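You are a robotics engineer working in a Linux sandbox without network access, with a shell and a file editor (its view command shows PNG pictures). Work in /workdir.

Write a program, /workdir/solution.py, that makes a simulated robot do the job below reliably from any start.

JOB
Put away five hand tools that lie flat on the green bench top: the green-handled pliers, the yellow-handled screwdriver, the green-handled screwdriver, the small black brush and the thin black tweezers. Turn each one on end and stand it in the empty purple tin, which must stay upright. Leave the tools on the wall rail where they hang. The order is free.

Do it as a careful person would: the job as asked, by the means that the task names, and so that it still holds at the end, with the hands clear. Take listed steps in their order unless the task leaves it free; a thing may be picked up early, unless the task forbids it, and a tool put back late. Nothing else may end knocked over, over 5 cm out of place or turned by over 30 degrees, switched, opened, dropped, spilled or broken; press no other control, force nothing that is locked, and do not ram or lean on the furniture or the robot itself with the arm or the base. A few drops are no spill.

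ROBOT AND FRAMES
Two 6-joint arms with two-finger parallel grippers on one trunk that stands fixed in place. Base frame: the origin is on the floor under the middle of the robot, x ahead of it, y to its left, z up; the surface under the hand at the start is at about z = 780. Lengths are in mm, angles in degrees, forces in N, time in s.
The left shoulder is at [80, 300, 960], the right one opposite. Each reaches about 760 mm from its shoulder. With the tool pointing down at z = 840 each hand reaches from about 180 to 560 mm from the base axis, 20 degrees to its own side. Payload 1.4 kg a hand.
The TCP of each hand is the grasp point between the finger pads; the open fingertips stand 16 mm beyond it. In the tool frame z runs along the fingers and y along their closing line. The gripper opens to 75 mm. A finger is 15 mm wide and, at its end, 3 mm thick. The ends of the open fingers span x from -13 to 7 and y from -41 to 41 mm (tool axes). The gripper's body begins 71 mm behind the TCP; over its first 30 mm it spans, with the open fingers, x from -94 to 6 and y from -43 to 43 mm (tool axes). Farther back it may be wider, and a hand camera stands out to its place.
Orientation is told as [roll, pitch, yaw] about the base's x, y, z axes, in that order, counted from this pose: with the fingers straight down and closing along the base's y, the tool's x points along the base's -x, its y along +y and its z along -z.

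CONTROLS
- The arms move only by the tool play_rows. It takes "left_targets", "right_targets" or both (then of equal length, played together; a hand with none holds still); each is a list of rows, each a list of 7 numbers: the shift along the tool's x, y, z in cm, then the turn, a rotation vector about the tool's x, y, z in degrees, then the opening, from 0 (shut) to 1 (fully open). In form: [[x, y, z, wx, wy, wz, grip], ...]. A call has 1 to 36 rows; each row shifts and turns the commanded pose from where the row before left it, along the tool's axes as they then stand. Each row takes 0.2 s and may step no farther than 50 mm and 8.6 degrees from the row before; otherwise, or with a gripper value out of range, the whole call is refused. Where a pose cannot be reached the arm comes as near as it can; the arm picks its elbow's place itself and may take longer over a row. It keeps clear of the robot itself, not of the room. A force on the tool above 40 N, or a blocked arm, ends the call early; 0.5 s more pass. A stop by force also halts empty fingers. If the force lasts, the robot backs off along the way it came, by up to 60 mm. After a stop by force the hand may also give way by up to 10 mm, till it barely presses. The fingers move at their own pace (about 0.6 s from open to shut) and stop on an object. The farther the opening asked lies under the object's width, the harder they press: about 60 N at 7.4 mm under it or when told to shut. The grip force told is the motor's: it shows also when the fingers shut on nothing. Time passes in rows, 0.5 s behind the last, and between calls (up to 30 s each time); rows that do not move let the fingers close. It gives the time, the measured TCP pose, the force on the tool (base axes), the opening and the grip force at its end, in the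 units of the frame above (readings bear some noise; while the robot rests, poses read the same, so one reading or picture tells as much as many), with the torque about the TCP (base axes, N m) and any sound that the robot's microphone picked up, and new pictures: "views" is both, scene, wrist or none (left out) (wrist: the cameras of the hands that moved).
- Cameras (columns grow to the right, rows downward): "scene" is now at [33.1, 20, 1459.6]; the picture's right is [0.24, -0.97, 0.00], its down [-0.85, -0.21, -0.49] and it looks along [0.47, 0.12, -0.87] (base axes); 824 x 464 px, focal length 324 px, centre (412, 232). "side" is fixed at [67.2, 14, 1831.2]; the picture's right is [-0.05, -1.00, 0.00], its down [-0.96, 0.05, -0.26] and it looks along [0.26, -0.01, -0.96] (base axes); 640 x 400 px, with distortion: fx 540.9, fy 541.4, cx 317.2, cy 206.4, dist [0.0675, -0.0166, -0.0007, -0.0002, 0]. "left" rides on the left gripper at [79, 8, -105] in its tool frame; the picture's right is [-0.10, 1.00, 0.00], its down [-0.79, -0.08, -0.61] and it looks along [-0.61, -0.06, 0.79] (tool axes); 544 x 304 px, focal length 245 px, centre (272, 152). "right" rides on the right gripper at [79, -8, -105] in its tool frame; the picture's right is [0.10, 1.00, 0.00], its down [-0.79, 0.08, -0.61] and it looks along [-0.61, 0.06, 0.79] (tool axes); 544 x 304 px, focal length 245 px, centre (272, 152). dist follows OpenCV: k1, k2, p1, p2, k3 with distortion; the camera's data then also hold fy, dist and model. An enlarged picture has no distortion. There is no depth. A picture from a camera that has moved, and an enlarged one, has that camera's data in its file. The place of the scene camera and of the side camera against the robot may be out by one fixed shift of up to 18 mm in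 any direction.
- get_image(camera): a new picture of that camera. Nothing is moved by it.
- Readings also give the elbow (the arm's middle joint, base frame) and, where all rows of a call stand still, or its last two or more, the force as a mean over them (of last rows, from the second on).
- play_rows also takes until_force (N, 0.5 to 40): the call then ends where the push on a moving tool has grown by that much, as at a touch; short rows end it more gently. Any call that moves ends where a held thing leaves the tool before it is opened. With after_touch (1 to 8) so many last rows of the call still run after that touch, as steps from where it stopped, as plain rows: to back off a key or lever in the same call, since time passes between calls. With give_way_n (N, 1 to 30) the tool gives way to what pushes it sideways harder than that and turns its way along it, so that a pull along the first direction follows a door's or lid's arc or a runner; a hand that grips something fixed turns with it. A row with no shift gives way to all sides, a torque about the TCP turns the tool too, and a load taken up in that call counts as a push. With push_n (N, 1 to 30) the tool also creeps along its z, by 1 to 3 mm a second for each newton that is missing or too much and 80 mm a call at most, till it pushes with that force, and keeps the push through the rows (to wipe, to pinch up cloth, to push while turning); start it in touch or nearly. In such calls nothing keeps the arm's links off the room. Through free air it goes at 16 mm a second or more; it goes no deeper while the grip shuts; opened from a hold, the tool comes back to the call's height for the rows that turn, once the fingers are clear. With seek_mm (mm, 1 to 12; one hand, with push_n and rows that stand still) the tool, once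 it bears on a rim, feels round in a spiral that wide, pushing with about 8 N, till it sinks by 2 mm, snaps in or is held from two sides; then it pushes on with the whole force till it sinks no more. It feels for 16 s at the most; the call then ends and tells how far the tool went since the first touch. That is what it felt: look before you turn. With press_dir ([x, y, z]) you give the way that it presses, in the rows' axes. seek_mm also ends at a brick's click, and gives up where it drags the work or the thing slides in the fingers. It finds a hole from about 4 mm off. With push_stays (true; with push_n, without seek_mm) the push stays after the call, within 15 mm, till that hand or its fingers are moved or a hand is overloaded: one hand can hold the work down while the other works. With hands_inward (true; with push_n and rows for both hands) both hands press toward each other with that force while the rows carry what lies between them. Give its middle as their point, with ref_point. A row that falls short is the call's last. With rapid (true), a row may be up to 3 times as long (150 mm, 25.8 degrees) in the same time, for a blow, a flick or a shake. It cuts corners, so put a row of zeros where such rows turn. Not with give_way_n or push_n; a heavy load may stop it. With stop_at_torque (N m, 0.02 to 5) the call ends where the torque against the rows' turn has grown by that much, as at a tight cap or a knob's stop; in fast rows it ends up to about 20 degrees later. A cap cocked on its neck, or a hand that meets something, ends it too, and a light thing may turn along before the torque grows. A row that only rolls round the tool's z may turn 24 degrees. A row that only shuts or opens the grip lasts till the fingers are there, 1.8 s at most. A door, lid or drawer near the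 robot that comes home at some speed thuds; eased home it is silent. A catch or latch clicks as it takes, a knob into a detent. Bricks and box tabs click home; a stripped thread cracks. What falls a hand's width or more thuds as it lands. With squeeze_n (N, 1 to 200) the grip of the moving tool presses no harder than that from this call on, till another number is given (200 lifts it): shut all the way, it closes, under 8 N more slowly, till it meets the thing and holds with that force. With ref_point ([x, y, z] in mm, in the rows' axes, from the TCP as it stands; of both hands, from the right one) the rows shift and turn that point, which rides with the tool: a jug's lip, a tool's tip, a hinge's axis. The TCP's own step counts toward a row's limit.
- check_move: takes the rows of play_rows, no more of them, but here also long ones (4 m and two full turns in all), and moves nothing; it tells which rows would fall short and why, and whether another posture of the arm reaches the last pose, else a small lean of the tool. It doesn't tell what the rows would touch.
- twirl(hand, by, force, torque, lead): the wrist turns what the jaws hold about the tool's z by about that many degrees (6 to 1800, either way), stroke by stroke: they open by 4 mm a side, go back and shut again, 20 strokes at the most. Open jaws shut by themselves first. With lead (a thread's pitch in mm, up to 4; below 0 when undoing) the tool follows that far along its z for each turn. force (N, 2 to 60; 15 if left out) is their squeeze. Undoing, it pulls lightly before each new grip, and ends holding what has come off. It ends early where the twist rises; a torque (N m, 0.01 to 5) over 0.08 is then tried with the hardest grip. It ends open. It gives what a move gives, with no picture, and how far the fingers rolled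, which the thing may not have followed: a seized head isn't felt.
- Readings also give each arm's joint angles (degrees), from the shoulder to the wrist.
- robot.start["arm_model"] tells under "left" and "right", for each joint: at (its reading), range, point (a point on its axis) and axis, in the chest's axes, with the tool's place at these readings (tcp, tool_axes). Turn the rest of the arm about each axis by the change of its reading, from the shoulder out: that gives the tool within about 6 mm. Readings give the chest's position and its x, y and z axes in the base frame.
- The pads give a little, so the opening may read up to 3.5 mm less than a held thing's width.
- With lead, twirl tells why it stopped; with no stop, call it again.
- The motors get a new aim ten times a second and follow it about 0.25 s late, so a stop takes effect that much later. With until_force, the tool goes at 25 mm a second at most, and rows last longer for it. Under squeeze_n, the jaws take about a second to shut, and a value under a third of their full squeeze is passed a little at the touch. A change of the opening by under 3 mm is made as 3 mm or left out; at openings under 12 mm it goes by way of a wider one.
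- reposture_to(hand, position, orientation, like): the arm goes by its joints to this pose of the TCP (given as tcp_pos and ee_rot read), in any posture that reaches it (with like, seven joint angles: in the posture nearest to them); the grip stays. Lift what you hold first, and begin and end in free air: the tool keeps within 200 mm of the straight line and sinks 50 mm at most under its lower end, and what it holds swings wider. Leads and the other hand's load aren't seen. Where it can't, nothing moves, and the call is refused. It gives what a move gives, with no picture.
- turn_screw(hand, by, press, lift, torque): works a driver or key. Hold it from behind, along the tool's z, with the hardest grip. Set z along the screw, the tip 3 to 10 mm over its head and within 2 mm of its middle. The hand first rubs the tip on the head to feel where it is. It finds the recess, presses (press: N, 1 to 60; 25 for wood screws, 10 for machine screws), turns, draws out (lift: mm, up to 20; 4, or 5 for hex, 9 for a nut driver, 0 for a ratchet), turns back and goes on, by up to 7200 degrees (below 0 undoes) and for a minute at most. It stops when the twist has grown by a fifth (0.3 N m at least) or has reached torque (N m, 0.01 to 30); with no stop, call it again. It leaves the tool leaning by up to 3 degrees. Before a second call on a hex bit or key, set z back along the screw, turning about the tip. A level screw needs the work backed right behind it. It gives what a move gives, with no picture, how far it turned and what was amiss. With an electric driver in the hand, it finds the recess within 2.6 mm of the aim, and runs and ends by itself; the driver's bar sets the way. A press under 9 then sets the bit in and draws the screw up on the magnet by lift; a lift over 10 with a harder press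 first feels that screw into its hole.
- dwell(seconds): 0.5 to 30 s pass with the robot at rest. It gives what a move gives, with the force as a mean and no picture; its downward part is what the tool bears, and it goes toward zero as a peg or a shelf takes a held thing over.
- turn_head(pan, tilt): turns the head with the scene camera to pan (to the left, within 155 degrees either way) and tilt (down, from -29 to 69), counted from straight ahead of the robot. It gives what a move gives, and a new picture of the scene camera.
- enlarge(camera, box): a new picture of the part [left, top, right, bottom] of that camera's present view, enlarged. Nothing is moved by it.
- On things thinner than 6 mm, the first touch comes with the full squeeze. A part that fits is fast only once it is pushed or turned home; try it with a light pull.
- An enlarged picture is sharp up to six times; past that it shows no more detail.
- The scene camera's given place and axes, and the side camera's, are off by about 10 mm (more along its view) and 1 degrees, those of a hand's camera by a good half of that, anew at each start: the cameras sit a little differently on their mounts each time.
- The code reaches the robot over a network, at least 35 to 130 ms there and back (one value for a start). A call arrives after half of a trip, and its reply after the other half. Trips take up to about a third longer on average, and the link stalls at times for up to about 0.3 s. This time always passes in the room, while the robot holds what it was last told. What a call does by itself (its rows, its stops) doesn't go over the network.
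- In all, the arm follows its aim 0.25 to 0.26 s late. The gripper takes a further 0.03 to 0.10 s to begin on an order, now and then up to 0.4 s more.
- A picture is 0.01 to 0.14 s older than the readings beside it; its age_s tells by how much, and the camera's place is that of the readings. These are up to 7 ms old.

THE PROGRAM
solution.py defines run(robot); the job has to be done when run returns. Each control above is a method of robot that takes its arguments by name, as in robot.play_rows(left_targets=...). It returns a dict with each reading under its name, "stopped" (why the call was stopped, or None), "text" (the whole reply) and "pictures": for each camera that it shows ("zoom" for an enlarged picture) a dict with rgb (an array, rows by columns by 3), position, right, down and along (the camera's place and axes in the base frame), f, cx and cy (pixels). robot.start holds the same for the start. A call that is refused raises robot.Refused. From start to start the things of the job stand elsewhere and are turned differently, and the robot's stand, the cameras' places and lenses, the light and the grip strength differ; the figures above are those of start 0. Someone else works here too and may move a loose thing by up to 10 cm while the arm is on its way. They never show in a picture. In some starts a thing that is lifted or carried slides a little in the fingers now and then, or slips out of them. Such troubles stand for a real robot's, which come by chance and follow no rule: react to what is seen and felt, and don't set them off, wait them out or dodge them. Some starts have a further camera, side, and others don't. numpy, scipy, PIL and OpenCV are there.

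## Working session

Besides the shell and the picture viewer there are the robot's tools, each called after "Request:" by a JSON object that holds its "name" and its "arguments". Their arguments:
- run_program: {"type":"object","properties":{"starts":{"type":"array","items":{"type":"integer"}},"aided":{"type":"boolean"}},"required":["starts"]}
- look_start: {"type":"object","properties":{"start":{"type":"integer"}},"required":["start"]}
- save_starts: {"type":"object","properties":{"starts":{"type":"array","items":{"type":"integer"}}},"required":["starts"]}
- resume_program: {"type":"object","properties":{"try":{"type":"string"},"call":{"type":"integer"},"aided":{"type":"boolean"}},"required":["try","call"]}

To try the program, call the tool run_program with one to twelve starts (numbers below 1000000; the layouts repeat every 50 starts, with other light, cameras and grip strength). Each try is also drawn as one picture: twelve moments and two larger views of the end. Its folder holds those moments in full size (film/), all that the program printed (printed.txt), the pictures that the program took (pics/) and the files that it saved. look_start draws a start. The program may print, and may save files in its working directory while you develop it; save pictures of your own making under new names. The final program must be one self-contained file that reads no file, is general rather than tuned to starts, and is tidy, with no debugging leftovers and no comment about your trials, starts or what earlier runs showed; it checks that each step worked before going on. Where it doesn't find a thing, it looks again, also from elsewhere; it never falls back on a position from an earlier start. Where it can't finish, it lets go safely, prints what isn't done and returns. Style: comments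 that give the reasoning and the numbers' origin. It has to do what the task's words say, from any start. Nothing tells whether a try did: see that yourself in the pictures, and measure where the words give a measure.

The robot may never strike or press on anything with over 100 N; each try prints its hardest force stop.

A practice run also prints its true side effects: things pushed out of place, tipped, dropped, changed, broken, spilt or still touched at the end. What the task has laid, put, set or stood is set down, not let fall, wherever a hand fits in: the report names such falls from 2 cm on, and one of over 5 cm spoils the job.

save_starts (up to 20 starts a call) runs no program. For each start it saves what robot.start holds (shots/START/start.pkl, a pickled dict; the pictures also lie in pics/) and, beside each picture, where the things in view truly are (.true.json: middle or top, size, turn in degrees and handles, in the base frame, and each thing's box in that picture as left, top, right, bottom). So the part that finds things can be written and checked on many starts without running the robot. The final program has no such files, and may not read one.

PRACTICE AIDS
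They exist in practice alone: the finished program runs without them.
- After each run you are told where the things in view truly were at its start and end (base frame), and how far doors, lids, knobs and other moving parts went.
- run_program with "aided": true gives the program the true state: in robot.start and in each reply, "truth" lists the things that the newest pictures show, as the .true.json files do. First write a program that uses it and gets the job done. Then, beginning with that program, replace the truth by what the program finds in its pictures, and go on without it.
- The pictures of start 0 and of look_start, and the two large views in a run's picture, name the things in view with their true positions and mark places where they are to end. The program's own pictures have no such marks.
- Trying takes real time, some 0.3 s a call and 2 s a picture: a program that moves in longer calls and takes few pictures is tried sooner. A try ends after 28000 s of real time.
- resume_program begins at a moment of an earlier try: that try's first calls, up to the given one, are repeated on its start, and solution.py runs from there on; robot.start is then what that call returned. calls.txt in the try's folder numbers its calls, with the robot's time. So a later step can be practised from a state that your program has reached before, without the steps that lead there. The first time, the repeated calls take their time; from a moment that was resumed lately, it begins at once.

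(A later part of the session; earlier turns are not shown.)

View /workdir/v/m0.png

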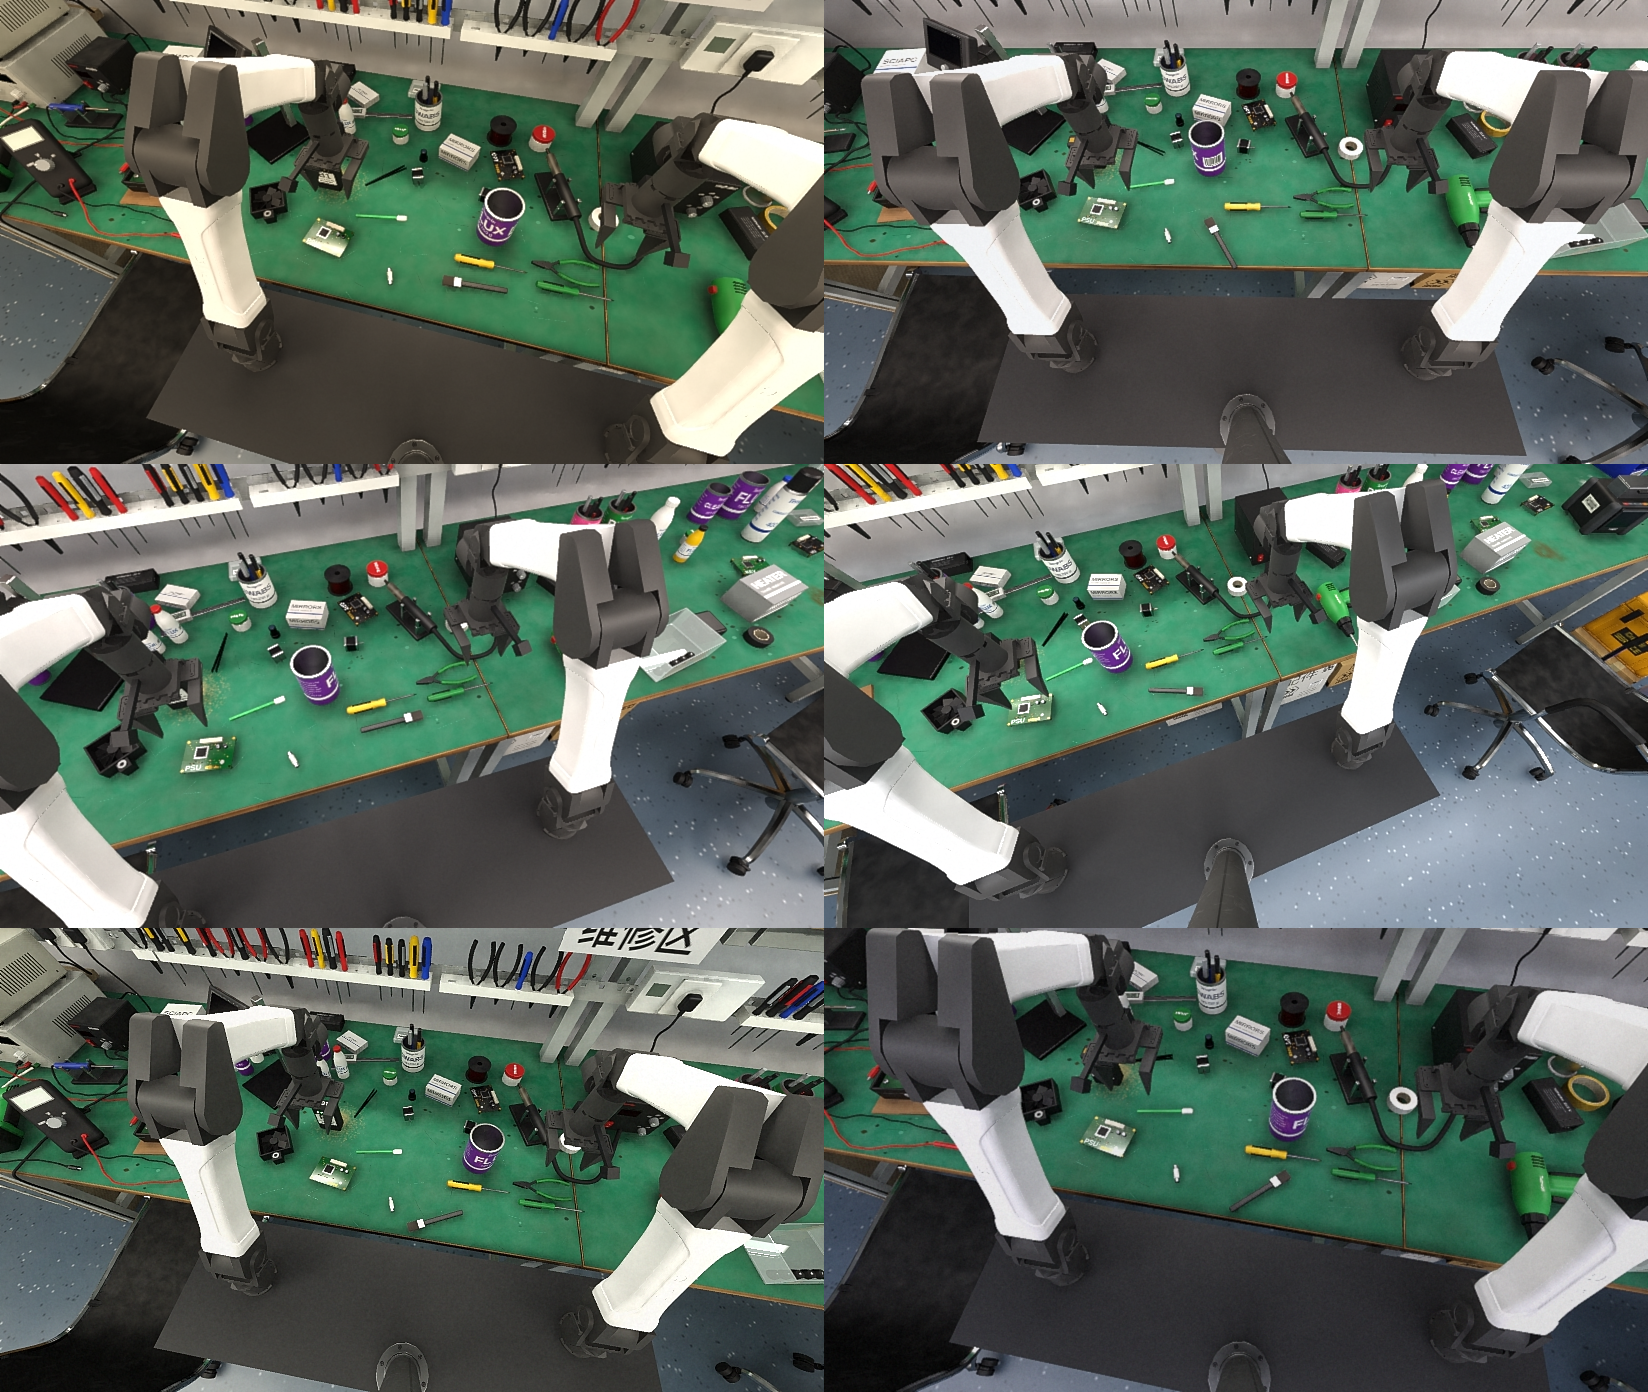

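```bash
cd /workdir; cat > /tmp/lay.py <<'E'
import json,glob,pickle,sys,os
for s in sorted(int(x) for x in os.listdir('shots')):
    things={}
    for f in glob.glob(f'shots/{s}/pics/*.true.json'):
        for t in json.load(open(f))['things']:
            things[(t['name'],tuple(t['centre']))]=t
    d=pickle.load(open(f'shots/{s}/start.pkl','rb'))
    o=f"{s} {len(d['pictures'])} f{d['pictures']['scene']['f']:.0f} "
    for n in ['flat pliers','tool tin','anti-static brush','tweezers','cross-head screwdriver']:
        for k,t in sorted(things.items()):
            if t['name']==n: o+=f"| {n[:6]} {t['centre'][0]:.0f},{t['centre'][1]:.0f},{t['centre'][2]:.0f} y{t['yaw']:.0f} "
    print(o)
E
python3 /tmp/lay.py
```

```text
0 4 f324 | flat p 392,-237,785 y-180 | tool t 441,-70,837 y-137 | anti-s 295,-48,786 y94 | tweeze 537,221,784 y-45 | cross- 330,-254,789 y-180 | cross- 350,-74,789 y-180 
1 4 f319 | flat p 442,-187,785 y-180 | tool t 531,97,837 y165 | anti-s 305,60,786 y29 | tweeze 587,277,784 y-117 | cross- 380,-204,789 y-180 | cross- 400,-24,789 y-180 
2 4 f344 | flat p 442,-237,785 y-180 | tool t 474,51,837 y7 | anti-s 347,-82,786 y-90 | tweeze 653,278,784 y164 | cross- 380,-254,789 y-180 | cross- 400,-74,789 y-180 
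3 4 f281 | flat p 492,-187,785 y-180 | tool t 501,123,837 y-7 | anti-s 357,1,786 y-112 | tweeze 659,268,784 y-39 | cross- 430,-204,789 y-180 | cross- 450,-24,789 y-180 
4 4 f286 | flat p 392,-287,785 y-180 | tool t 433,-118,837 y-48 | anti-s 251,-27,786 y116 | tweeze 573,222,784 y-18 | cross- 330,-304,789 y-180 | cross- 350,-124,789 y-180 
5 4 f347 | flat p 392,-187,785 y-180 | tool t 425,-24,837 y-10 | anti-s 262,12,786 y-47 | tweeze 548,326,784 y-72 | cross- 330,-204,789 y-180 | cross- 350,-24,789 y-180 
6 4 f288 | flat p 392,-287,785 y-180 | tool t 458,-32,837 y89 | anti-s 260,35,786 y-7 | tweeze 412,58,784 y2 | cross- 330,-304,789 y-180 | cross- 350,-124,789 y-180 
7 4 f371 | flat p 492,-237,785 y-180 | tool t 573,39,837 y-171 | anti-s 354,-58,786 y41 | tweeze 669,266,784 y107 | cross- 430,-254,789 y-180 | cross- 450,-74,789 y-180 
8 4 f366 | flat p 442,-237,785 y-180 | tool t 588,38,837 y-78 | anti-s 465,-57,786 y91 | tweeze 558,264,784 y5 | cross- 380,-254,789 y-180 | cross- 400,-74,789 y-180 
9 4 f316 | flat p 442,-237,785 y-180 | tool t 473,76,837 y2 | anti-s 329,-71,786 y-125 | tweeze 627,274,784 y-90 | cross- 380,-254,789 y-180 | cross- 400,-74,789 y-180 
10 4 f303 | flat p 392,-187,785 y-180 | tool t 436,43,837 y-18 | anti-s 264,17,786 y87 | tweeze 556,269,784 y22 | cross- 330,-204,789 y-180 | cross- 350,-24,789 y-180 
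11 4 f347 | flat p 392,-237,785 y-180 | tool t 473,62,837 y176 | anti-s 270,38,786 y112 | tweeze 526,282,784 y8 | cross- 330,-254,789 y-180 | cross- 350,-74,789 y-180 
12 4 f318 | flat p 392,-237,785 y-180 | tool t 470,50,837 y-180 | anti-s 242,-54,786 y-68 | tweeze 519,247,784 y-121 | cross- 330,-254,789 y-180 | cross- 350,-74,789 y-180 
13 4 f341 | flat p 442,-237,785 y-180 | tool t 538,40,837 y-172 | anti-s 320,-62,786 y-73 | tweeze 623,217,784 y-13 | cross- 380,-254,789 y-180 | cross- 400,-74,789 y-180 
14 4 f326 | flat p 442,-187,785 y-180 | tool t 584,89,837 y172 | anti-s 289,60,786 y104 | tweeze 578,287,784 y-100 | cross- 380,-204,789 y-180 | cross- 400,-24,789 y-180 
15 4 f284 | flat p 492,-187,785 y-180 | tool t 544,-5,837 y-10 | anti-s 406,106,786 y23 | tweeze 616,283,784 y-144 | cross- 430,-204,789 y-180 | cross- 450,-24,789 y-180 
16 4 f371 | flat p 442,-237,785 y-180 | tool t 546,49,837 y-164 | anti-s 301,-44,786 y169 | tweeze 404,150,784 y-75 | cross- 380,-254,789 y-180 | cross- 400,-74,789 y-180 
17 4 f318 | flat p 442,-287,785 y-180 | tool t 546,3,837 y-90 | anti-s 393,79,786 y-114 | tweeze 552,229,784 y158 | cross- 380,-304,789 y-180 | cross- 400,-124,789 y-180 
18 4 f288 | flat p 442,-237,785 y-180 | tool t 506,-41,837 y178 | anti-s 309,18,786 y142 | tweeze 633,245,784 y2 | cross- 380,-254,789 y-180 | cross- 400,-74,789 y-180 
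19 4 f318 | flat p 392,-187,785 y-180 | tool t 503,98,837 y-100 | anti-s 259,102,786 y-46 | tweeze 545,329,784 y14 | cross- 330,-204,789 y-180 | cross- 350,-24,789 y-180 
```

```bash
mkdir -p /workdir/dev && cd /workdir/dev && cat > base.py <<'E'
import numpy as np, cv2, pickle, time
from scipy.spatial.transform import Rotation as Rot
R0=np.diag([-1.,1.,-1.])
def rot_of(rpy): return Rot.from_euler('xyz',rpy,degrees=True).as_matrix()@R0
def rpy_of(R): return Rot.from_matrix(R@R0.T).as_euler('xyz',degrees=True)
def rv(v): return Rot.from_rotvec(np.radians(v)).as_matrix()
def lg(R): return np.degrees(Rot.from_matrix(R).as_rotvec())
class Log:
    def __init__(s,robot):
        s.r=robot; s.last=robot.start; s.log=[('start',{},s.strip(robot.start))]
    def strip(s,d):
        d=dict(d)
        if 'pictures' in d:
            d['pictures']={k:{**v,'rgb':cv2.imencode('.png',v['rgb'][...,::-1])[1]} for k,v in d['pictures'].items()}
        return d
    def __call__(s,name,**kw):
        try: r=getattr(s.r,name)(**kw)
        except s.r.Refused as e:
            print('REFUSED',name,e); return None
        s.log.append((name,kw,s.strip(r)))
        if 'left_tcp_pos' in r: s.last={**s.last,**r}
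        return r
    def save(s): pickle.dump(s.log,open('log.pkl','wb'))
    def pose(s,h): return np.array(s.last[h+'_tcp_pos']),rot_of(s.last[h+'_ee_rot'])
def rows_between(p0,Ra,p1,Rb,g,step=40,turn=7):
    w=lg(Ra.T@Rb); n=int(max(1,np.ceil(np.linalg.norm(p1-p0)/step),np.ceil(np.linalg.norm(w)/turn)))
    out=[];R=Ra
    for i in range(n):
        out.append([*(R.T@(p1-p0)/n/10),*(w/n),g]); R=R@rv(w/n)
    return [[float(x) for x in r] for r in out]
E
cat > e1.py <<'E'
def run(robot):
    L=Log(robot)
    print([m for m in dir(robot) if not m.startswith('_')])
    cmd={h:L.pose(h) for h in('left','right')}
    def go(h,p,R,g=1,views=None,**kw):
        p=np.array(p,float)
        rows=rows_between(*cmd[h],p,R,g)
        r=L('play_rows',**{h+'_targets':rows},**({'views':views} if views else {}),**kw)
        cmd[h]=(p,R)
        pm,Rm=L.pose(h)
        print(h,'t',r['time_s'],'err',np.round(pm-p,1),np.round(lg(Rm@R.T),1),'q',r[h+'_joint angles'],'F',r[h+'_force'],r['stopped'])
        return r
    r=go('left',[397,300,1000],rot_of([0,0,0]))
    print(r['text']); print(r.keys())
    go('right',[397,-300,1000],rot_of([0,0,0]))
    for i in range(3): go('left',[397,300,1000],rot_of([0,0,0]))
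    go('left',[300,450,1050],rot_of([0,0,30]))
    go('right',[300,-450,1050],rot_of([0,0,-30]))
    r=L('turn_head',pan=0,tilt=55); print(r['text'])
    r=L('enlarge',camera='scene',box=[262,120,562,290]); print(r['text']); print({k:(v if k!='rgb' else v.shape) for k,v in r['pictures']['zoom'].items()})
    r=L('enlarge',camera='scene',box=[412,200,612,300]); print({k:(v if k!='rgb' else v.shape) for k,v in r['pictures']['zoom'].items()})
    r=L('enlarge',camera='scene',box=[400,150,500,250]); print({k:(v if k!='rgb' else v.shape) for k,v in r['pictures']['zoom'].items()})
    go('right',[350,-200,1000],rot_of([0,0,0]),views='wrist')
    go('right',[350,-200,900],rot_of([0,0,0]),views='wrist')
    go('right',[330,-60,980],rot_of([0,0,0]),views='wrist')
    r=L('enlarge',camera='right',box=[136,0,408,152]); print({k:(v if k!='rgb' else v.shape) for k,v in r['pictures']['zoom'].items()})
    go('right',[330,-60,980],rot_of([0,0,0]),g=0.2)
    go('right',[330,-60,980],rot_of([0,0,0]),g=0.2,views='wrist')
    # show the gripper's side to the head camera
    R=rot_of([0,0,0]); R=rv([90,0,0])@R
    print(L('check_move',right_targets=rows_between(*cmd['right'],np.array([330,0,1100.]),rv([75,0,0])@rot_of([0,0,0]),1))['text'])
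    go('right',[330,0,1100],rv([75,0,0])@rot_of([0,0,0]),g=0.2,views='both')
    r=L('enlarge',camera='scene',box=[350,100,700,330])
    L.save()
E
cat base.py e1.py > ../solution.py
```

```text
(no output)
```

Request:
{"name": "run_program", "arguments": {"starts": [0], "aided": true}}

```text
start 0: the program ran to its end; ended at 18 s after 20 calls; force stops 0; side effects: none; picture: runs/002_start0/film.png
truly, at the start (base frame, mm): flat pliers middle [392.0, -237.0, 785.0], turned -180.0 degrees; tool tin middle [441.0, -70.0, 837.0], turned -137.0 degrees; anti-static brush middle [295.0, -48.0, 786.0], turned 94.0 degrees; cross-head screwdriver middle [350.0, -74.0, 789.0], turned -180.0 degrees; cross-head screwdriver middle [330.0, -254.0, 789.0], turned -180.0 degrees; tweezers middle [537.0, 221.0, 784.0], turned -45.0 degrees; supply board middle [330.0, 300.0, 789.0], turned -100.0 degrees; splicer battery middle [480.0, 350.0, 826.0], turned -90.0 degrees; flat pliers moving half middle [363.0, -248.0, 785.0], turned to 0.0 degrees (shut 0.0, open 25.0); hot air hose middle [472.0, -360.0, 795.0]; foam swab middle [414.0, 198.0, 784.0], turned -80.0 degrees; label tape middle [530.0, -320.0, 789.0], turned 180.0 degrees; tweezers sprung leg middle [541.0, 225.0, 784.0], turned to -0.0 degrees (shut 0.0, open 4.0); hot air wand middle [585.0, -202.0, 834.0], turned 20.0 degrees; cooling fan module middle [380.0, 475.0, 794.0], turned -150.0 degrees; cooling fan rotor middle [390.0, 480.0, 796.0], turned to -0.0 degrees (shut 0.0, open 360.0)
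truly, at the end (base frame, mm): flat pliers middle [392.0, -237.0, 785.0], turned -180.0 degrees; tool tin middle [441.0, -70.0, 837.0], turned -137.0 degrees; anti-static brush middle [295.0, -48.0, 786.0], turned 94.0 degrees; cross-head screwdriver middle [350.0, -74.0, 789.0], turned -180.0 degrees; cross-head screwdriver middle [330.0, -254.0, 789.0], turned -180.0 degrees; tweezers middle [537.0, 221.0, 784.0], turned -45.0 degrees; splicer battery middle [480.0, 350.0, 826.0], turned -90.0 degrees; supply board middle [330.0, 300.0, 789.0], turned -100.0 degrees; cooling fan rotor middle [390.0, 480.0, 796.0], turned to -0.0 degrees (shut 0.0, open 360.0); cooling fan module middle [380.0, 475.0, 794.0], turned -150.0 degrees; suspect fuse middle [271.0, 135.0, 785.0], turned -70.0 degrees; foam swab middle [414.0, 198.0, 784.0], turned -80.0 degrees; digital microscope middle [603.0, 563.0, 923.0], turned -118.0 degrees; black test probe middle [280.0, 604.0, 785.0], turned -90.0 degrees; red test probe middle [250.0, 604.0, 785.0], turned -90.0 degrees; tweezers sprung leg middle [541.0, 225.0, 784.0], turned to -0.0 degrees (shut 0.0, open 4.0)
truly, parts that move: flat pliers moving half turns from 0 (shut) to 25 (open) degrees: 0 at the start, 0 to 0 on the way, 0 at the end; tweezers sprung leg turns from 0 (shut) to 4 (open) degrees: -0 at the start, -0 to -0 on the way, -0 at the end; cooling fan rotor turns from 0 (shut) to 360 (open) degrees: -0 at the start, -0 to -0 on the way, -0 at the end; spare driver direction slider slides from 0 (shut) to 14 (open) mm: 0 at the start, 0 to 0 on the way, 0 at the end; spare driver chuck turns from 0 (shut) to 360 (open) degrees: -0 at the start, -0 to -0 on the way, -0 at the end
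, 0.1, 16.1]
left_force: [4.2, 0.6, 1.7]
left_moment: [-0.03, 0.0, 0.01]
left_grip_width: 75.0
left_grasp_force: 0.1
left_joint angles: [-15.8, 16.5, 0.0, 75.8, 87.7, 90.2, 0.3]
left_elbow: [151.0, 325.9, 1212.9]
right_tcp_pos: [349.6, -380.9, 1022.6]
right_ee_rot: [-0.3, -0.5, -15.7]
right_force: [5.0, -0.3, 2.7]
right_moment: [0.0, -0.05, -0.02]
right_grip_width: 75.0
right_grasp_force: 0.1
right_joint angles: [-15.5, 16.6, 0.0, 75.7, 87.2, 90.3, 0.2]
right_elbow: [152.1, -324.9, 1213.1]
chest position: [0.1, 0.1, 959.9]
chest axes: [[1.0, 0.0, 0.0], [0.0, 1.0, 0.0], [0.0, 0.0, 1.0]]
head pan, tilt: [0.0, 54.9]
2.73 times; it has an f, cx and cy of its own
{'position': array([  45.2,   -0. , 1468.6]), 'right': array([-1.e-04, -1.e+00,  0.e+00]), 'down': array([-8.186e-01,  1.000e-04, -5.744e-01]), 'along': array([ 5.744e-01, -1.000e-04, -8.186e-01]), 'f': 883.7, 'cx': 412.0, 'cy': 305.7, 'age_s': 0.045, 'rgb': (464, 824, 3)}
{'position': array([  45.2,   -0. , 1468.6]), 'right': array([-2.e-04, -1.e+00,  0.e+00]), 'down': array([-8.186e-01,  1.000e-04, -5.744e-01]), 'along': array([ 5.744e-01, -1.000e-04, -8.186e-01]), 'f': 1334.0, 'cx': 0.0, 'cy': 157.8, 'age_s': 0.036, 'rgb': (464, 824, 3)}
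{'position': array([  45.2,   -0. , 1468.6]), 'right': array([-2.e-04, -1.e+00,  0.e+00]), 'down': array([-8.186e-01,  1.000e-04, -5.744e-01]), 'along': array([ 5.744e-01, -1.000e-04, -8.186e-01]), 'f': 1502.4, 'cx': 235.7, 'cy': 380.5, 'age_s': 0.039, 'rgb': (464, 824, 3)}
right t 10.6 err [-19.5  74.1 -23.9] [ 0.2 -0.3 14. ] q [30.5, 20.0, 0.0, 81.8, 77.8, 89.9, 16.4] F [-2.9, -1.4, 0.0] None
right t 11.7 err [-15.5  76.7 -20.9] [ 0.4 -0.9 14. ] q [30.5, 23.6, 0.0, 99.1, 56.3, 89.9, 16.6] F [0.5, 0.5, 2.5] None
right t 13.3 err [-51.2  64.5 -23.9] [ 0.6 -0.3 14.1] q [50.2, 30.7, 0.0, 70.9, 77.8, 89.7, 36.1] F [-4.4, -6.0, -1.5] None
{'position': array([ 202.8,  -23.5, 1061.3]), 'right': array([-0.3375,  0.9413,  0.0093]), 'down': array([0.7428, 0.2603, 0.6169]), 'along': array([ 0.5783,  0.2151, -0.787 ]), 'f': 490.1, 'cx': 272.0, 'cy': 304.0, 'age_s': 0.035, 'rgb': (304, 544, 3)}
right t 14.5 err [-50.8  64.7 -24. ] [ 0.2 -0.2 14. ] q [50.3, 31.1, 0.0, 70.3, 78.3, 90.0, 36.2] F [-2.1, -3.3, -1.2] None
right t 15.3 err [-50.8  64.7 -24. ] [ 0.2 -0.3 14. ] q [50.3, 31.1, 0.0, 70.3, 78.3, 90.0, 36.2] F [-2.5, -3.8, -0.8] None
every row is in reach
right t 18.3 err [-63.7  66.1 -29.6] [-0.7 -0.2 13.6] q [37.6, 8.0, 0.0, 110.5, 6.0, 28.5, 58.7] F [6.4, 3.2, 1.2] None
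```

```bash
cd /workdir/runs/002_start0; ls . pics film; head -c 3500 printed.txt; cat calls.txt | cut -c1-200
```

```text
.:
calls.txt
film
film.png
log.pkl
pics
printed.txt
solution.py

film:
00_0s.png
01_0s.png
02_6s.png
03_6s.png
04_8s.png
05_8s.png
06_13s.png
07_13s.png
08_18s.png
09_18s.png
10_18s.png
11_18s.png

pics:
000_left.json
000_left.png
000_right.json
000_right.png
000_scene.json
000_scene.png
000_side.json
000_side.png
009_scene.json
009_scene.png
010_zoom.json
010_zoom.png
011_zoom.json
011_zoom.png
012_zoom.json
012_zoom.png
013_right.json
013_right.png
014_right.json
014_right.png
015_right.json
015_right.png
017_zoom.json
017_zoom.png
019_right.json
019_right.png
021_right.json
021_right.png
021_scene.json
021_scene.png
022_zoom.json
022_zoom.png
['Refused', 'start']
left t 1.2 err [-0.6 -2.  -2.9] [-0.3  0.4 -0.4] q [0.2, 25.2, 0.0, 69.9, 85.3, 89.7, -0.2] F [-4.2, -0.5, -3.0] None
time_s: 1.2
left_tcp_pos: [396.4, 298.0, 997.1]
left_ee_rot: [-0.3, 0.4, -0.4]
left_force: [-4.2, -0.5, -3.0]
left_moment: [-0.04, -0.02, -0.02]
left_grip_width: 75.0
left_grasp_force: 0.1
left_joint angles: [0.2, 25.2, 0.0, 69.9, 85.3, 89.7, -0.2]
left_elbow: [192.0, 299.1, 1198.9]
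right_tcp_pos: [399.4, -300.7, 884.3]
right_ee_rot: [-0.4, -0.5, 0.4]
right_force: [-0.1, 0.9, -0.5]
right_moment: [-0.01, -0.01, 0.0]
right_grip_width: 75.0
right_grasp_force: 0.0
right_joint angles: [0.1, 26.8, 0.0, 93.2, 59.5, 90.4, -0.3]
right_elbow: [199.1, -300.1, 1196.1]
left joints allow a turn about the tool's z of: [120.0, -120.0]
chest position: [0.1, 0.1, 959.9]
chest axes: [[1.0, 0.0, 0.0], [0.0, 1.0, 0.0], [0.0, 0.0, 1.0]]
head pan, tilt: [14.2, 61.0]
dict_keys(['stopped', 'text', 'time_s', 'left_tcp_pos', 'left_ee_rot', 'left_force', 'left_moment', 'left_grip_width', 'left_grasp_force', 'left_joint angles', 'left_elbow', 'right_tcp_pos', 'right_ee_rot', 'right_force', 'right_moment', 'right_grip_width', 'right_grasp_force', 'right_joint angles', 'right_elbow', "left joints allow a turn about the tool's z of", 'chest position', 'chest axes', 'head pan, tilt', 'truth', 'pictures'])
right t 2.4 err [-1.6 -1.2 -4.3] [-0.3  0.4  0.1] q [0.0, 25.0, 0.0, 70.5, 84.9, 90.3, -0.1] F [-6.3, 0.7, -4.3] None
left t 3.1 err [-0.9 -1.8 -2.6] [-0.3  0.4 -0.4] q [0.2, 25.2, 0.0, 69.8, 85.4, 89.7, -0.2] F [-1.5, -0.1, -1.3] None
left t 3.9 err [-0.9 -1.8 -2.5] [-0.3  0.4 -0.4] q [0.2, 25.2, 0.0, 69.8, 85.4, 89.7, -0.2] F [-2.2, 0.2, -2.1] None
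left t 4.6 err [-0.8 -1.7 -2.5] [-0.3  0.4 -0.4] q [0.2, 25.2, 0.0, 69.8, 85.4, 89.7, -0.2] F [-1.2, -0.7, -2.0] None
left t 5.8 err [ 47.  -68.6 -27.1] [  0.3   0.1 -13.9] q [-15.7, 16.5, 0.0, 75.8, 87.7, 90.3, 0.3] F [5.9, 1.2, 3.3] None
right t 6.9 err [ 49.7  69.  -27.4] [-0.5 -0.3 14.4] q [-15.5, 16.6, 0.0, 75.7, 87.2, 90.3, 0.2] F [3.2, -0.1, 2.2] None
time_s: 8.2
left_tcp_pos: [346.8, 381.5, 1022.8]
left_ee_rot: [0.2, 0.1, 16.1]
left_force: [4.2, 0.6, 1.7]
left_moment: [-0.03, 0.0, 0.01]
left_grip_width: 75.0
left_grasp_force: 0.1
left_joint angles: [-15.8, 16.5, 0.0, 75.8, 87.7, 90.2, 0.3]
left_elbow: [151.0, 325.9, 1212.9]
right_tcp_pos: [349.6, -380.9, 1022.6]
right_ee_rot: [-0.3, -0.5, -15.7]
right_force: [5.0, -0.3, 2.7]
right_moment: [0.0, -0.05, -0.02]
right_grip_width: 75.0
right_grasp_force: 0.1
right_joint angles: [-15.5, 16.6, 0.0, 75.7, 87.2, 90.3, 0.2]
right_elbow: [152.1, -324.9, 1213.1]
chest position: [0.1, 0.1, 959.9]
chest axes: [[1.0, 0.0, 0.0], [0.0, 1.0, 0.0], [0.0, 0.0, 1.0]]
head pan, tilt: [0.0, 54.9]
2.73 times; it has an f, cx and cy of its own
{'position': array([  45.2,   -0. , 1468.6]), 'right': array([-1.e-04, -1.e+00,  0.e+00]), 'down': array([-8.186e-01,  1.000e-04, -5.744e-01]), 'along': array([ 5.744e-01, -1.000e-04, -8.186e-01]), 'f': 883.7, 'cx': 412.0, 'cy': 305.7, 'age_s': 0.045, 'rgb': (464, 824, 3)}
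{'position': array([  45.2,   -0. , 1468.6]), 'right': array([-2.e-04, -1.e+00,  0.e+00]), 'down': array([-8.186e-01,  1.000e-04, -5.744e-01]), 'along': array([ 5.744e-01, -1.000e-04, -8.186e-01]), 'f': 1334.0, 'cx': 0.0, 'cy': 157.8, 'age_s': 0.036, 'rgb': (464, 824, 3)}
{'position': array([  45.2,   -0. , 1468.6]), 'right': array([-2.e-04, -1.e+00,  0.e+00]), 'down': array([-8.186e-01,  1.000e-04, -5.744e-01]), 'along': array([ 5.744e-01, -1.1 1.2 s play_rows
2 2.4 s play_rows
3 3.1 s play_rows
4 3.9 s play_rows
5 4.6 s play_rows
6 5.8 s play_rows
7 6.9 s play_rows
8 8.2 s turn_head
9 8.2 s enlarge
10 8.3 s enlarge
11 8.4 s enlarge
12 10.6 s play_rows
13 11.7 s play_rows
14 13.3 s play_rows
15 13.3 s enlarge
16 14.5 s play_rows
17 15.3 s play_rows
18 15.3 s check_move
19 18.3 s play_rows
20 18.4 s enlarge
```

```bash
cd /workdir; cat > dev/mont.py <<'E'
import sys,cv2,numpy as np
def mont(ims,cols,scale=1.0):
    ims=[cv2.resize(i,None,fx=scale,fy=scale,interpolation=cv2.INTER_AREA if scale<1 else cv2.INTER_CUBIC) if scale!=1 else i for i in ims]
    h=max(i.shape[0] for i in ims);w=max(i.shape[1] for i in ims)
    rows=(len(ims)+cols-1)//cols
    o=np.zeros((rows*h,cols*w,3),np.uint8)
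    for k,i in enumerate(ims):
        if i.ndim==2: i=cv2.cvtColor(i,cv2.COLOR_GRAY2BGR)
        o[k//cols*h:k//cols*h+i.shape[0],k%cols*w:k%cols*w+i.shape[1]]=i
    return o
if __name__=='__main__':
    out,cols,scale=sys.argv[1],int(sys.argv[2]),float(sys.argv[3])
    ims=[]
    for f in sys.argv[4:]:
        i=cv2.imread(f); cv2.putText(i,f.split('/')[-1][:-4],(3,14),0,0.5,(0,255,255),1); ims.append(i)
    cv2.imwrite(out,mont(ims,cols,scale))
E
P=runs/002_start0/pics; python3 dev/mont.py v/a.png 2 1 $P/010_zoom.png $P/011_zoom.png $P/012_zoom.png $P/022_zoom.png;  python3 dev/mont.py v/b.png 3 1 $P/013_right.png $P/014_right.png $P/015_right.png $P/017_zoom.png $P/019_right.png $P/021_right.png
```

```text
(no output)
```

View /workdir/v/a.png

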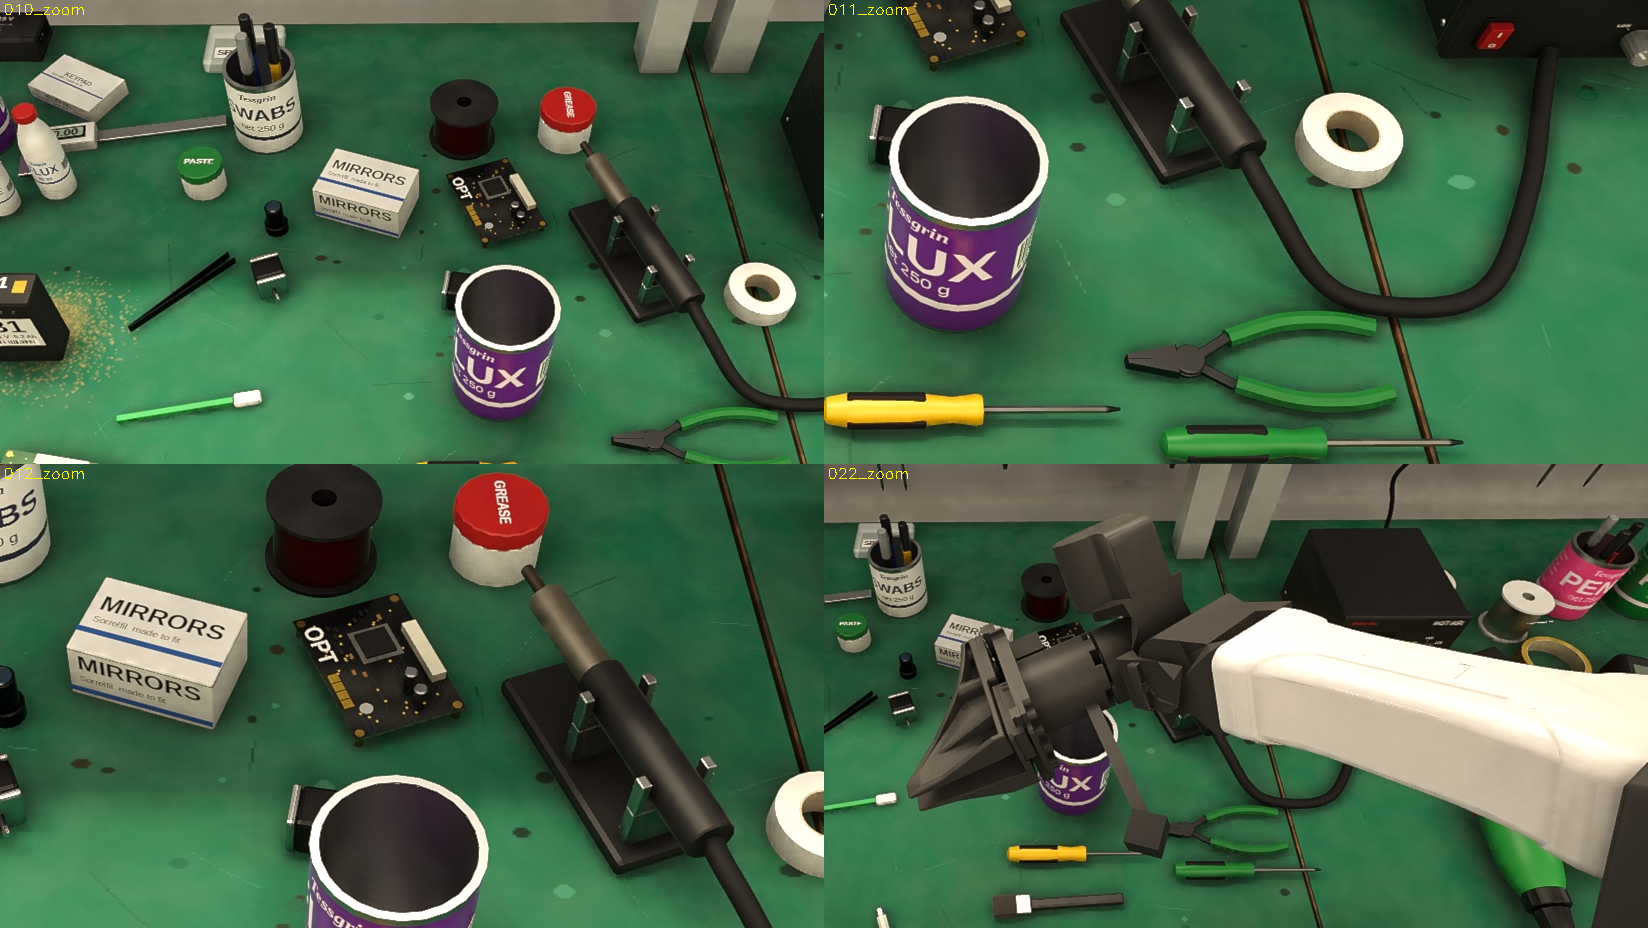

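View /workdir/v/b.png

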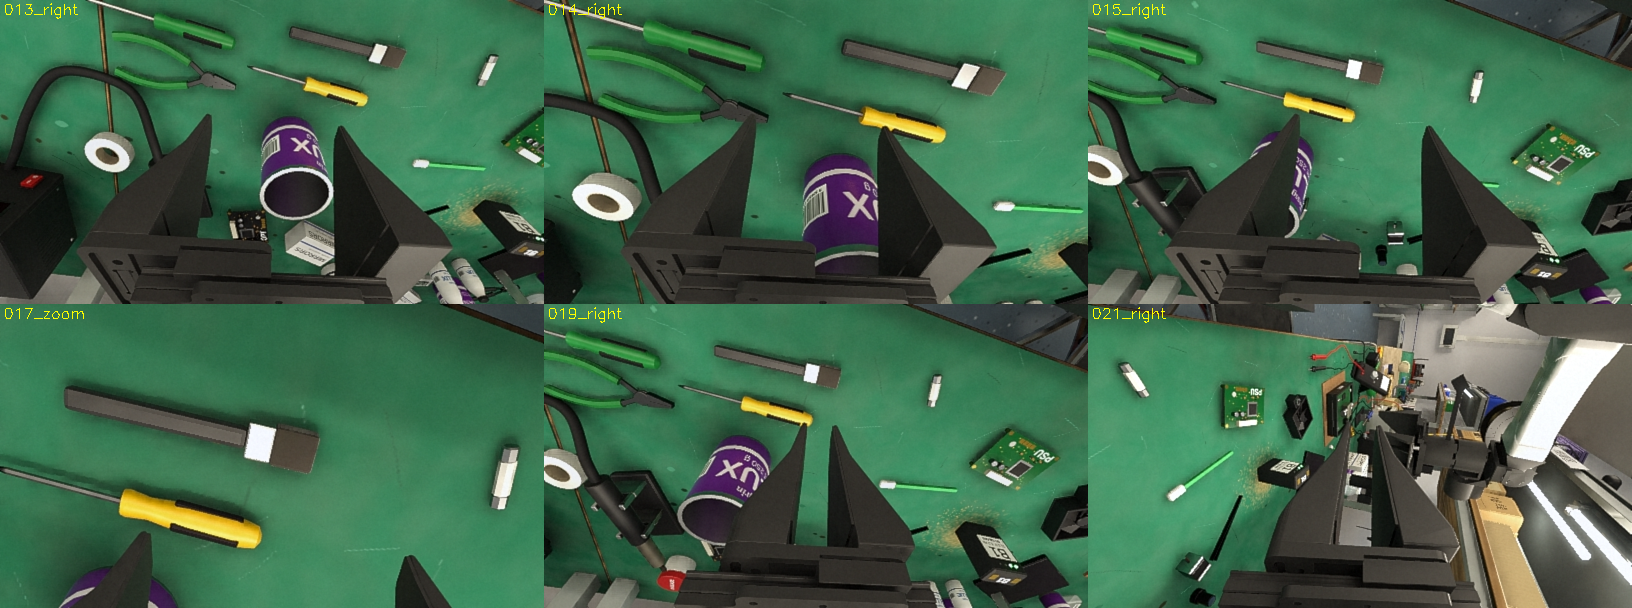

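```bash
cd /workdir/dev; cat > kin.py <<'E'
class Kin:
    """Product of rotations about the joint axes that robot.start tells."""
    def __init__(s,start,h):
        m=start['arm_model'][h]; k=[i for i,r in enumerate(m['range']) if r[1]>r[0]]
        s.k=k; C=np.array(start['chest axes']).T; c=np.array(start['chest position'])
        s.q0=np.array(m['at'])[k]; s.lim=np.array(m['range'])[k]
        s.pt=np.array(m['point'])[k]@C.T+c; s.ax=np.array(m['axis'])[k]@C.T
        s.ax/=np.linalg.norm(s.ax,axis=1)[:,None]
        s.p0=C@m['tcp']+c; s.R0=Rot.from_matrix(C@np.array(m['tool_axes']).T).as_matrix()
        s.K=np.array([[[0,-a[2],a[1]],[a[2],0,-a[0]],[-a[1],a[0],0]] for a in s.ax]); s.K2=s.K@s.K
    def fk(s,q,full=False):
        t=np.radians(q-s.q0); Q=np.eye(3)+np.sin(t)[:,None,None]*s.K+(1-np.cos(t))[:,None,None]*s.K2
        R=np.eye(3);p=np.zeros(3);P=np.empty((6,3));A=np.empty((6,3))
        for i in range(6):
            P[i]=R@s.pt[i]+p;A[i]=R@s.ax[i]
            R=R@Q[i];p=P[i]-R@s.pt[i]
        if full: return R@s.p0+p,R@s.R0,P,A
        return R@s.p0+p,R@s.R0
    def ik(s,p,R,q,margin=0,n=40):
        q=np.array(q,float)
        for _ in range(n):
            pc,Rc,P,A=s.fk(q,True)
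            e=np.r_[p-pc,200*cv2.Rodrigues(R@Rc.T)[0].ravel()]
            if e@e<0.05: return q
            J=np.vstack([np.cross(A,pc-P).T,200*A.T])
            d=np.degrees(np.linalg.solve(J.T@J+25*np.eye(6),J.T@e))
            q=np.clip(q+d*min(1,25/np.abs(d).max()),s.lim[:,0]+margin,s.lim[:,1]-margin)
        return None
E
cat > t1.py <<'E'
exec(open('base.py').read());exec(open('kin.py').read())
log=pickle.load(open('../runs/002_start0/log.pkl','rb'))
st=log[0][2]
for h in('left','right'):
    K=Kin(st,h)
    for n,kw,r in log:
        if n=='play_rows' and h+'_targets' in kw:
            q=np.array(r[h+'_joint angles'])[K.k]; p,R=K.fk(q)
            print(h,q,np.round(p-r[h+'_tcp_pos'],1),np.round(lg(R@rot_of(r[h+'_ee_rot']).T),2))
for n,kw,r in log:
    for h in('left','right'):
        if h in r.get('pictures',{}) and h+'_tcp_pos' in r:
            c=r['pictures'][h];R=rot_of(r[h+'_ee_rot']);print(h,np.round(R.T@(c['position']-r[h+'_tcp_pos']),1),np.round(R.T@np.c_[c['right'],c['down'],c['along']],3).T.ravel())
print(log[-3][2].keys(), type(log[1][2]['truth']), log[-2][2]['truth'])
E
python3 t1.py | cut -c1-900
```

```text
left [ 0.2 25.2 69.9 85.3 89.7 -0.2] [-0.2  0.2 -0.4] [-0. -0. -0.]
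left [ 0.2 25.2 69.8 85.4 89.7 -0.2] [ 0.   0.  -0.2] [-0. -0. -0.]
left [ 0.2 25.2 69.8 85.4 89.7 -0.2] [ 0.   0.  -0.3] [-0. -0. -0.]
left [ 0.2 25.2 69.8 85.4 89.7 -0.2] [-0.1 -0.1 -0.3] [-0. -0. -0.]
left [-15.7  16.5  75.8  87.7  90.3   0.3] [ 0.   0.  -0.1] [ 0.  -0.  -0.1]
right [ 0.  25.  70.5 84.9 90.3 -0.1] [ 0.2  0.3 -0.3] [-0. -0. -0.]
right [-15.5  16.6  75.7  87.2  90.3   0.2] [-0.   0.  -0.3] [-0.  -0.  -0.1]
right [30.5 20.  81.8 77.8 89.9 16.4] [ 0.4  0.3 -0.1] [ 0.02 -0.06  0.1 ]
right [30.5 23.6 99.1 56.3 89.9 16.6] [ 0.2  0.1 -0.1] [ 0.09 -0.01 -0.1 ]
right [50.2 30.7 70.9 77.8 89.7 36.1] [-0.  -0.1 -0.2] [-0.03  0.08 -0.  ]
right [50.3 31.1 70.3 78.3 90.  36.2] [-0.1 -0.2 -0.2] [-0.01 -0.05  0.1 ]
right [50.3 31.1 70.3 78.3 90.  36.2] [-0.1 -0.2 -0.2] [-0.03  0.05  0.1 ]
right [ 37.6   8.  110.5   6.   28.5  58.7] [ 0.1  0.1 -0.2] [ 0.04 -0.06 -0.06]
left [  78.1    7.4 -105.3] [-0.099  0.995  0.    -0.788 -0.078 -0.611 -0.608 -0.061  0.792]
right [  79.5   -7.7 -106. ] [ 0.097  0.995  0.001 -0.788  0.077 -0.611 -0.609  0.059  0.791]
right [  79.5   -7.7 -106.1] [ 0.097  0.995  0.001 -0.788  0.078 -0.611 -0.608  0.059  0.792]
right [  79.7   -7.7 -105.9] [ 0.096  0.995  0.    -0.788  0.076 -0.611 -0.609  0.059  0.791]
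right [  79.6   -7.7 -105.8] [ 0.097  0.995  0.001 -0.788  0.078 -0.61  -0.608  0.059  0.792]
right [  79.5   -7.5 -106.2] [ 0.097  0.995  0.001 -0.788  0.077 -0.611 -0.608  0.059  0.792]
right [  79.7   -6.6 -104.9] [ 0.097  0.995  0.    -0.786  0.076 -0.613 -0.61   0.059  0.79 ]
dict_keys(['stopped', 'text', 'every row is in reach', 'truth', 'pictures']) <class 'list'> [{'name': 'flat pliers', 'centre': [392.0, -237.0, 785.0], 'size': [41.0, 11.0, 150.0], 'yaw': -180.0, 'tilt': 90, 'foot_top_z': [780.0, 791.0]}, {'name': 'tool tin', 'centre': [441.0, -70.0, 837.0], 'size': [80.0, 80.0, 115.0], 'yaw': -137.0, 'tilt': 0, 'foot_top_z': [780.0, 895.0]}, {'name': 'anti-static brush', 'centre': [295.0, -48.0, 786.0], 'size': [140.0, 22.0, 12.0], 'yaw': 94.0, 'tilt': 0, 'foot_top_z': [779.0, 792.0]}, {'name': 'cross-head screwdriver', 'centre': [350.0, -74.0, 789.0], 'size': [18.0, 18.0, 161.0], 'yaw': -180.0, 'tilt': 90, 'foot_top_z': [780.0, 798.0]}, {'name': 'cross-head screwdriver', 'centre': [330.0, -254.0, 789.0], 'size': [18.0, 18.0, 161.0], 'yaw': -180.0, 'tilt': 90, 'foot_top_z': [780.0, 798.0]}, {'name': 'tweezers', 'centre': [537.0, 221.0, 784.0], 'size': [1
```

```bash
cd /workdir/dev; cat > mv.py <<'E'
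class Arm:
    def __init__(s,L,h):
        s.L=L;s.h=h;s.K=Kin(L.last,h);s.g=1.
    def q(s): return np.array(s.L.last[s.h+'_joint angles'])[s.K.k]
    def rows_q(s,q1,g=None):
        if g is not None: s.g=g
        q0=s.q(); n=1
        while True:
            P=[s.K.fk(q0+(q1-q0)*i/n) for i in range(n+1)]
            m=max(max(np.linalg.norm(a[0]-b[0])/45,np.linalg.norm(lg(a[1].T@b[1]))/8) for a,b in zip(P,P[1:]))
            if m<=1: break
            n=int(np.ceil(n*m))
        return [[float(x) for x in (*(a[1].T@(b[0]-a[0])/10),*lg(a[1].T@b[1]),s.g)] for a,b in zip(P,P[1:])]
    def goq(s,q1,g=None,views=None):
        rows=s.rows_q(q1,g)
        while rows:
            part,rows=rows[:34],rows[34:]
            if not rows: part=part+[[0,0,0,0,0,0,s.g]]*2
            r=s.L('play_rows',**{s.h+'_targets':part},**({'views':views} if views and not rows else {}))
        print(s.h,r['time_s'],'dq',np.round(s.q()-q1,1),r['stopped'])
        return r
E
cat > e2.py <<'E'
def run(robot):
    L=Log(robot); A={h:Arm(L,h) for h in('left','right')}
    rng=np.random.default_rng(1)
    park=np.array([-50,5,75,70,90,0.])
    for h in A:
        a=A[h]; p,R=L.pose(h); a.goq(a.K.ik(p+[0,0,100],R,a.q())); a.goq(park)
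    r=L('turn_head',pan=0,tilt=58)
    c=r['pictures']['scene']
    def px(P):
        d=np.array(P)-c['position']; return np.array([c['cx']+c['f']*(d@c['right'])/(d@c['along']),c['cy']+c['f']*(d@c['down'])/(d@c['along'])])
    for x in (330,600):
        for y in (280,0,-280):
            u=px([x,y,780]); w=c['f']*0.30
            L('enlarge',camera='scene',box=[int(u[0]-w),int(u[1]-w*.56),int(u[0]+w),int(u[1]+w*.56)])
    for h in A:
        a=A[h]; sg=1 if h=='left' else -1
        a.goq(np.array([10,15,75,70,90,0.]))
        n=0
        while n<22:
            q=np.array([rng.uniform(-5,70),rng.uniform(5,70),rng.uniform(30,110),rng.uniform(0,85),rng.uniform(20,160) if n>9 else rng.uniform(70,110),rng.uniform(-110,110)])
            p,R=a.K.fk(q)
            cam=p+R@[79,0,-105]; al=R@[-.61,0,.79]
            if not(300<p[0]<580 and -80<sg*p[1]<300 and 940<p[2]<1060 and al[2]<-0.7 and cam[2]>980): continue
            hit=cam+al*(780-cam[2])/al[2]
            if not(330<hit[0]<650 and abs(hit[1])<300): continue
            q0=a.q()
            if min(min(a.K.fk(q0+(q-q0)*t)[0][2],(lambda p,R:min((p+R@[79,0,-105])[2],(p+R@[-90,0,-70])[2])-15)(*a.K.fk(q0+(q-q0)*t))) for t in np.linspace(0,1,15))<935: continue
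            if max(a.K.fk(q0+(q-q0)*t)[0][0] for t in np.linspace(0,1,15))>620: continue
            a.goq(q,views='wrist'); n+=1
        a.goq(np.array([10,15,75,70,90,0.]))
        a.goq(park)
    L.save()
E
cat base.py kin.py mv.py e2.py > ../solution.py
```

```text
(no output)
```

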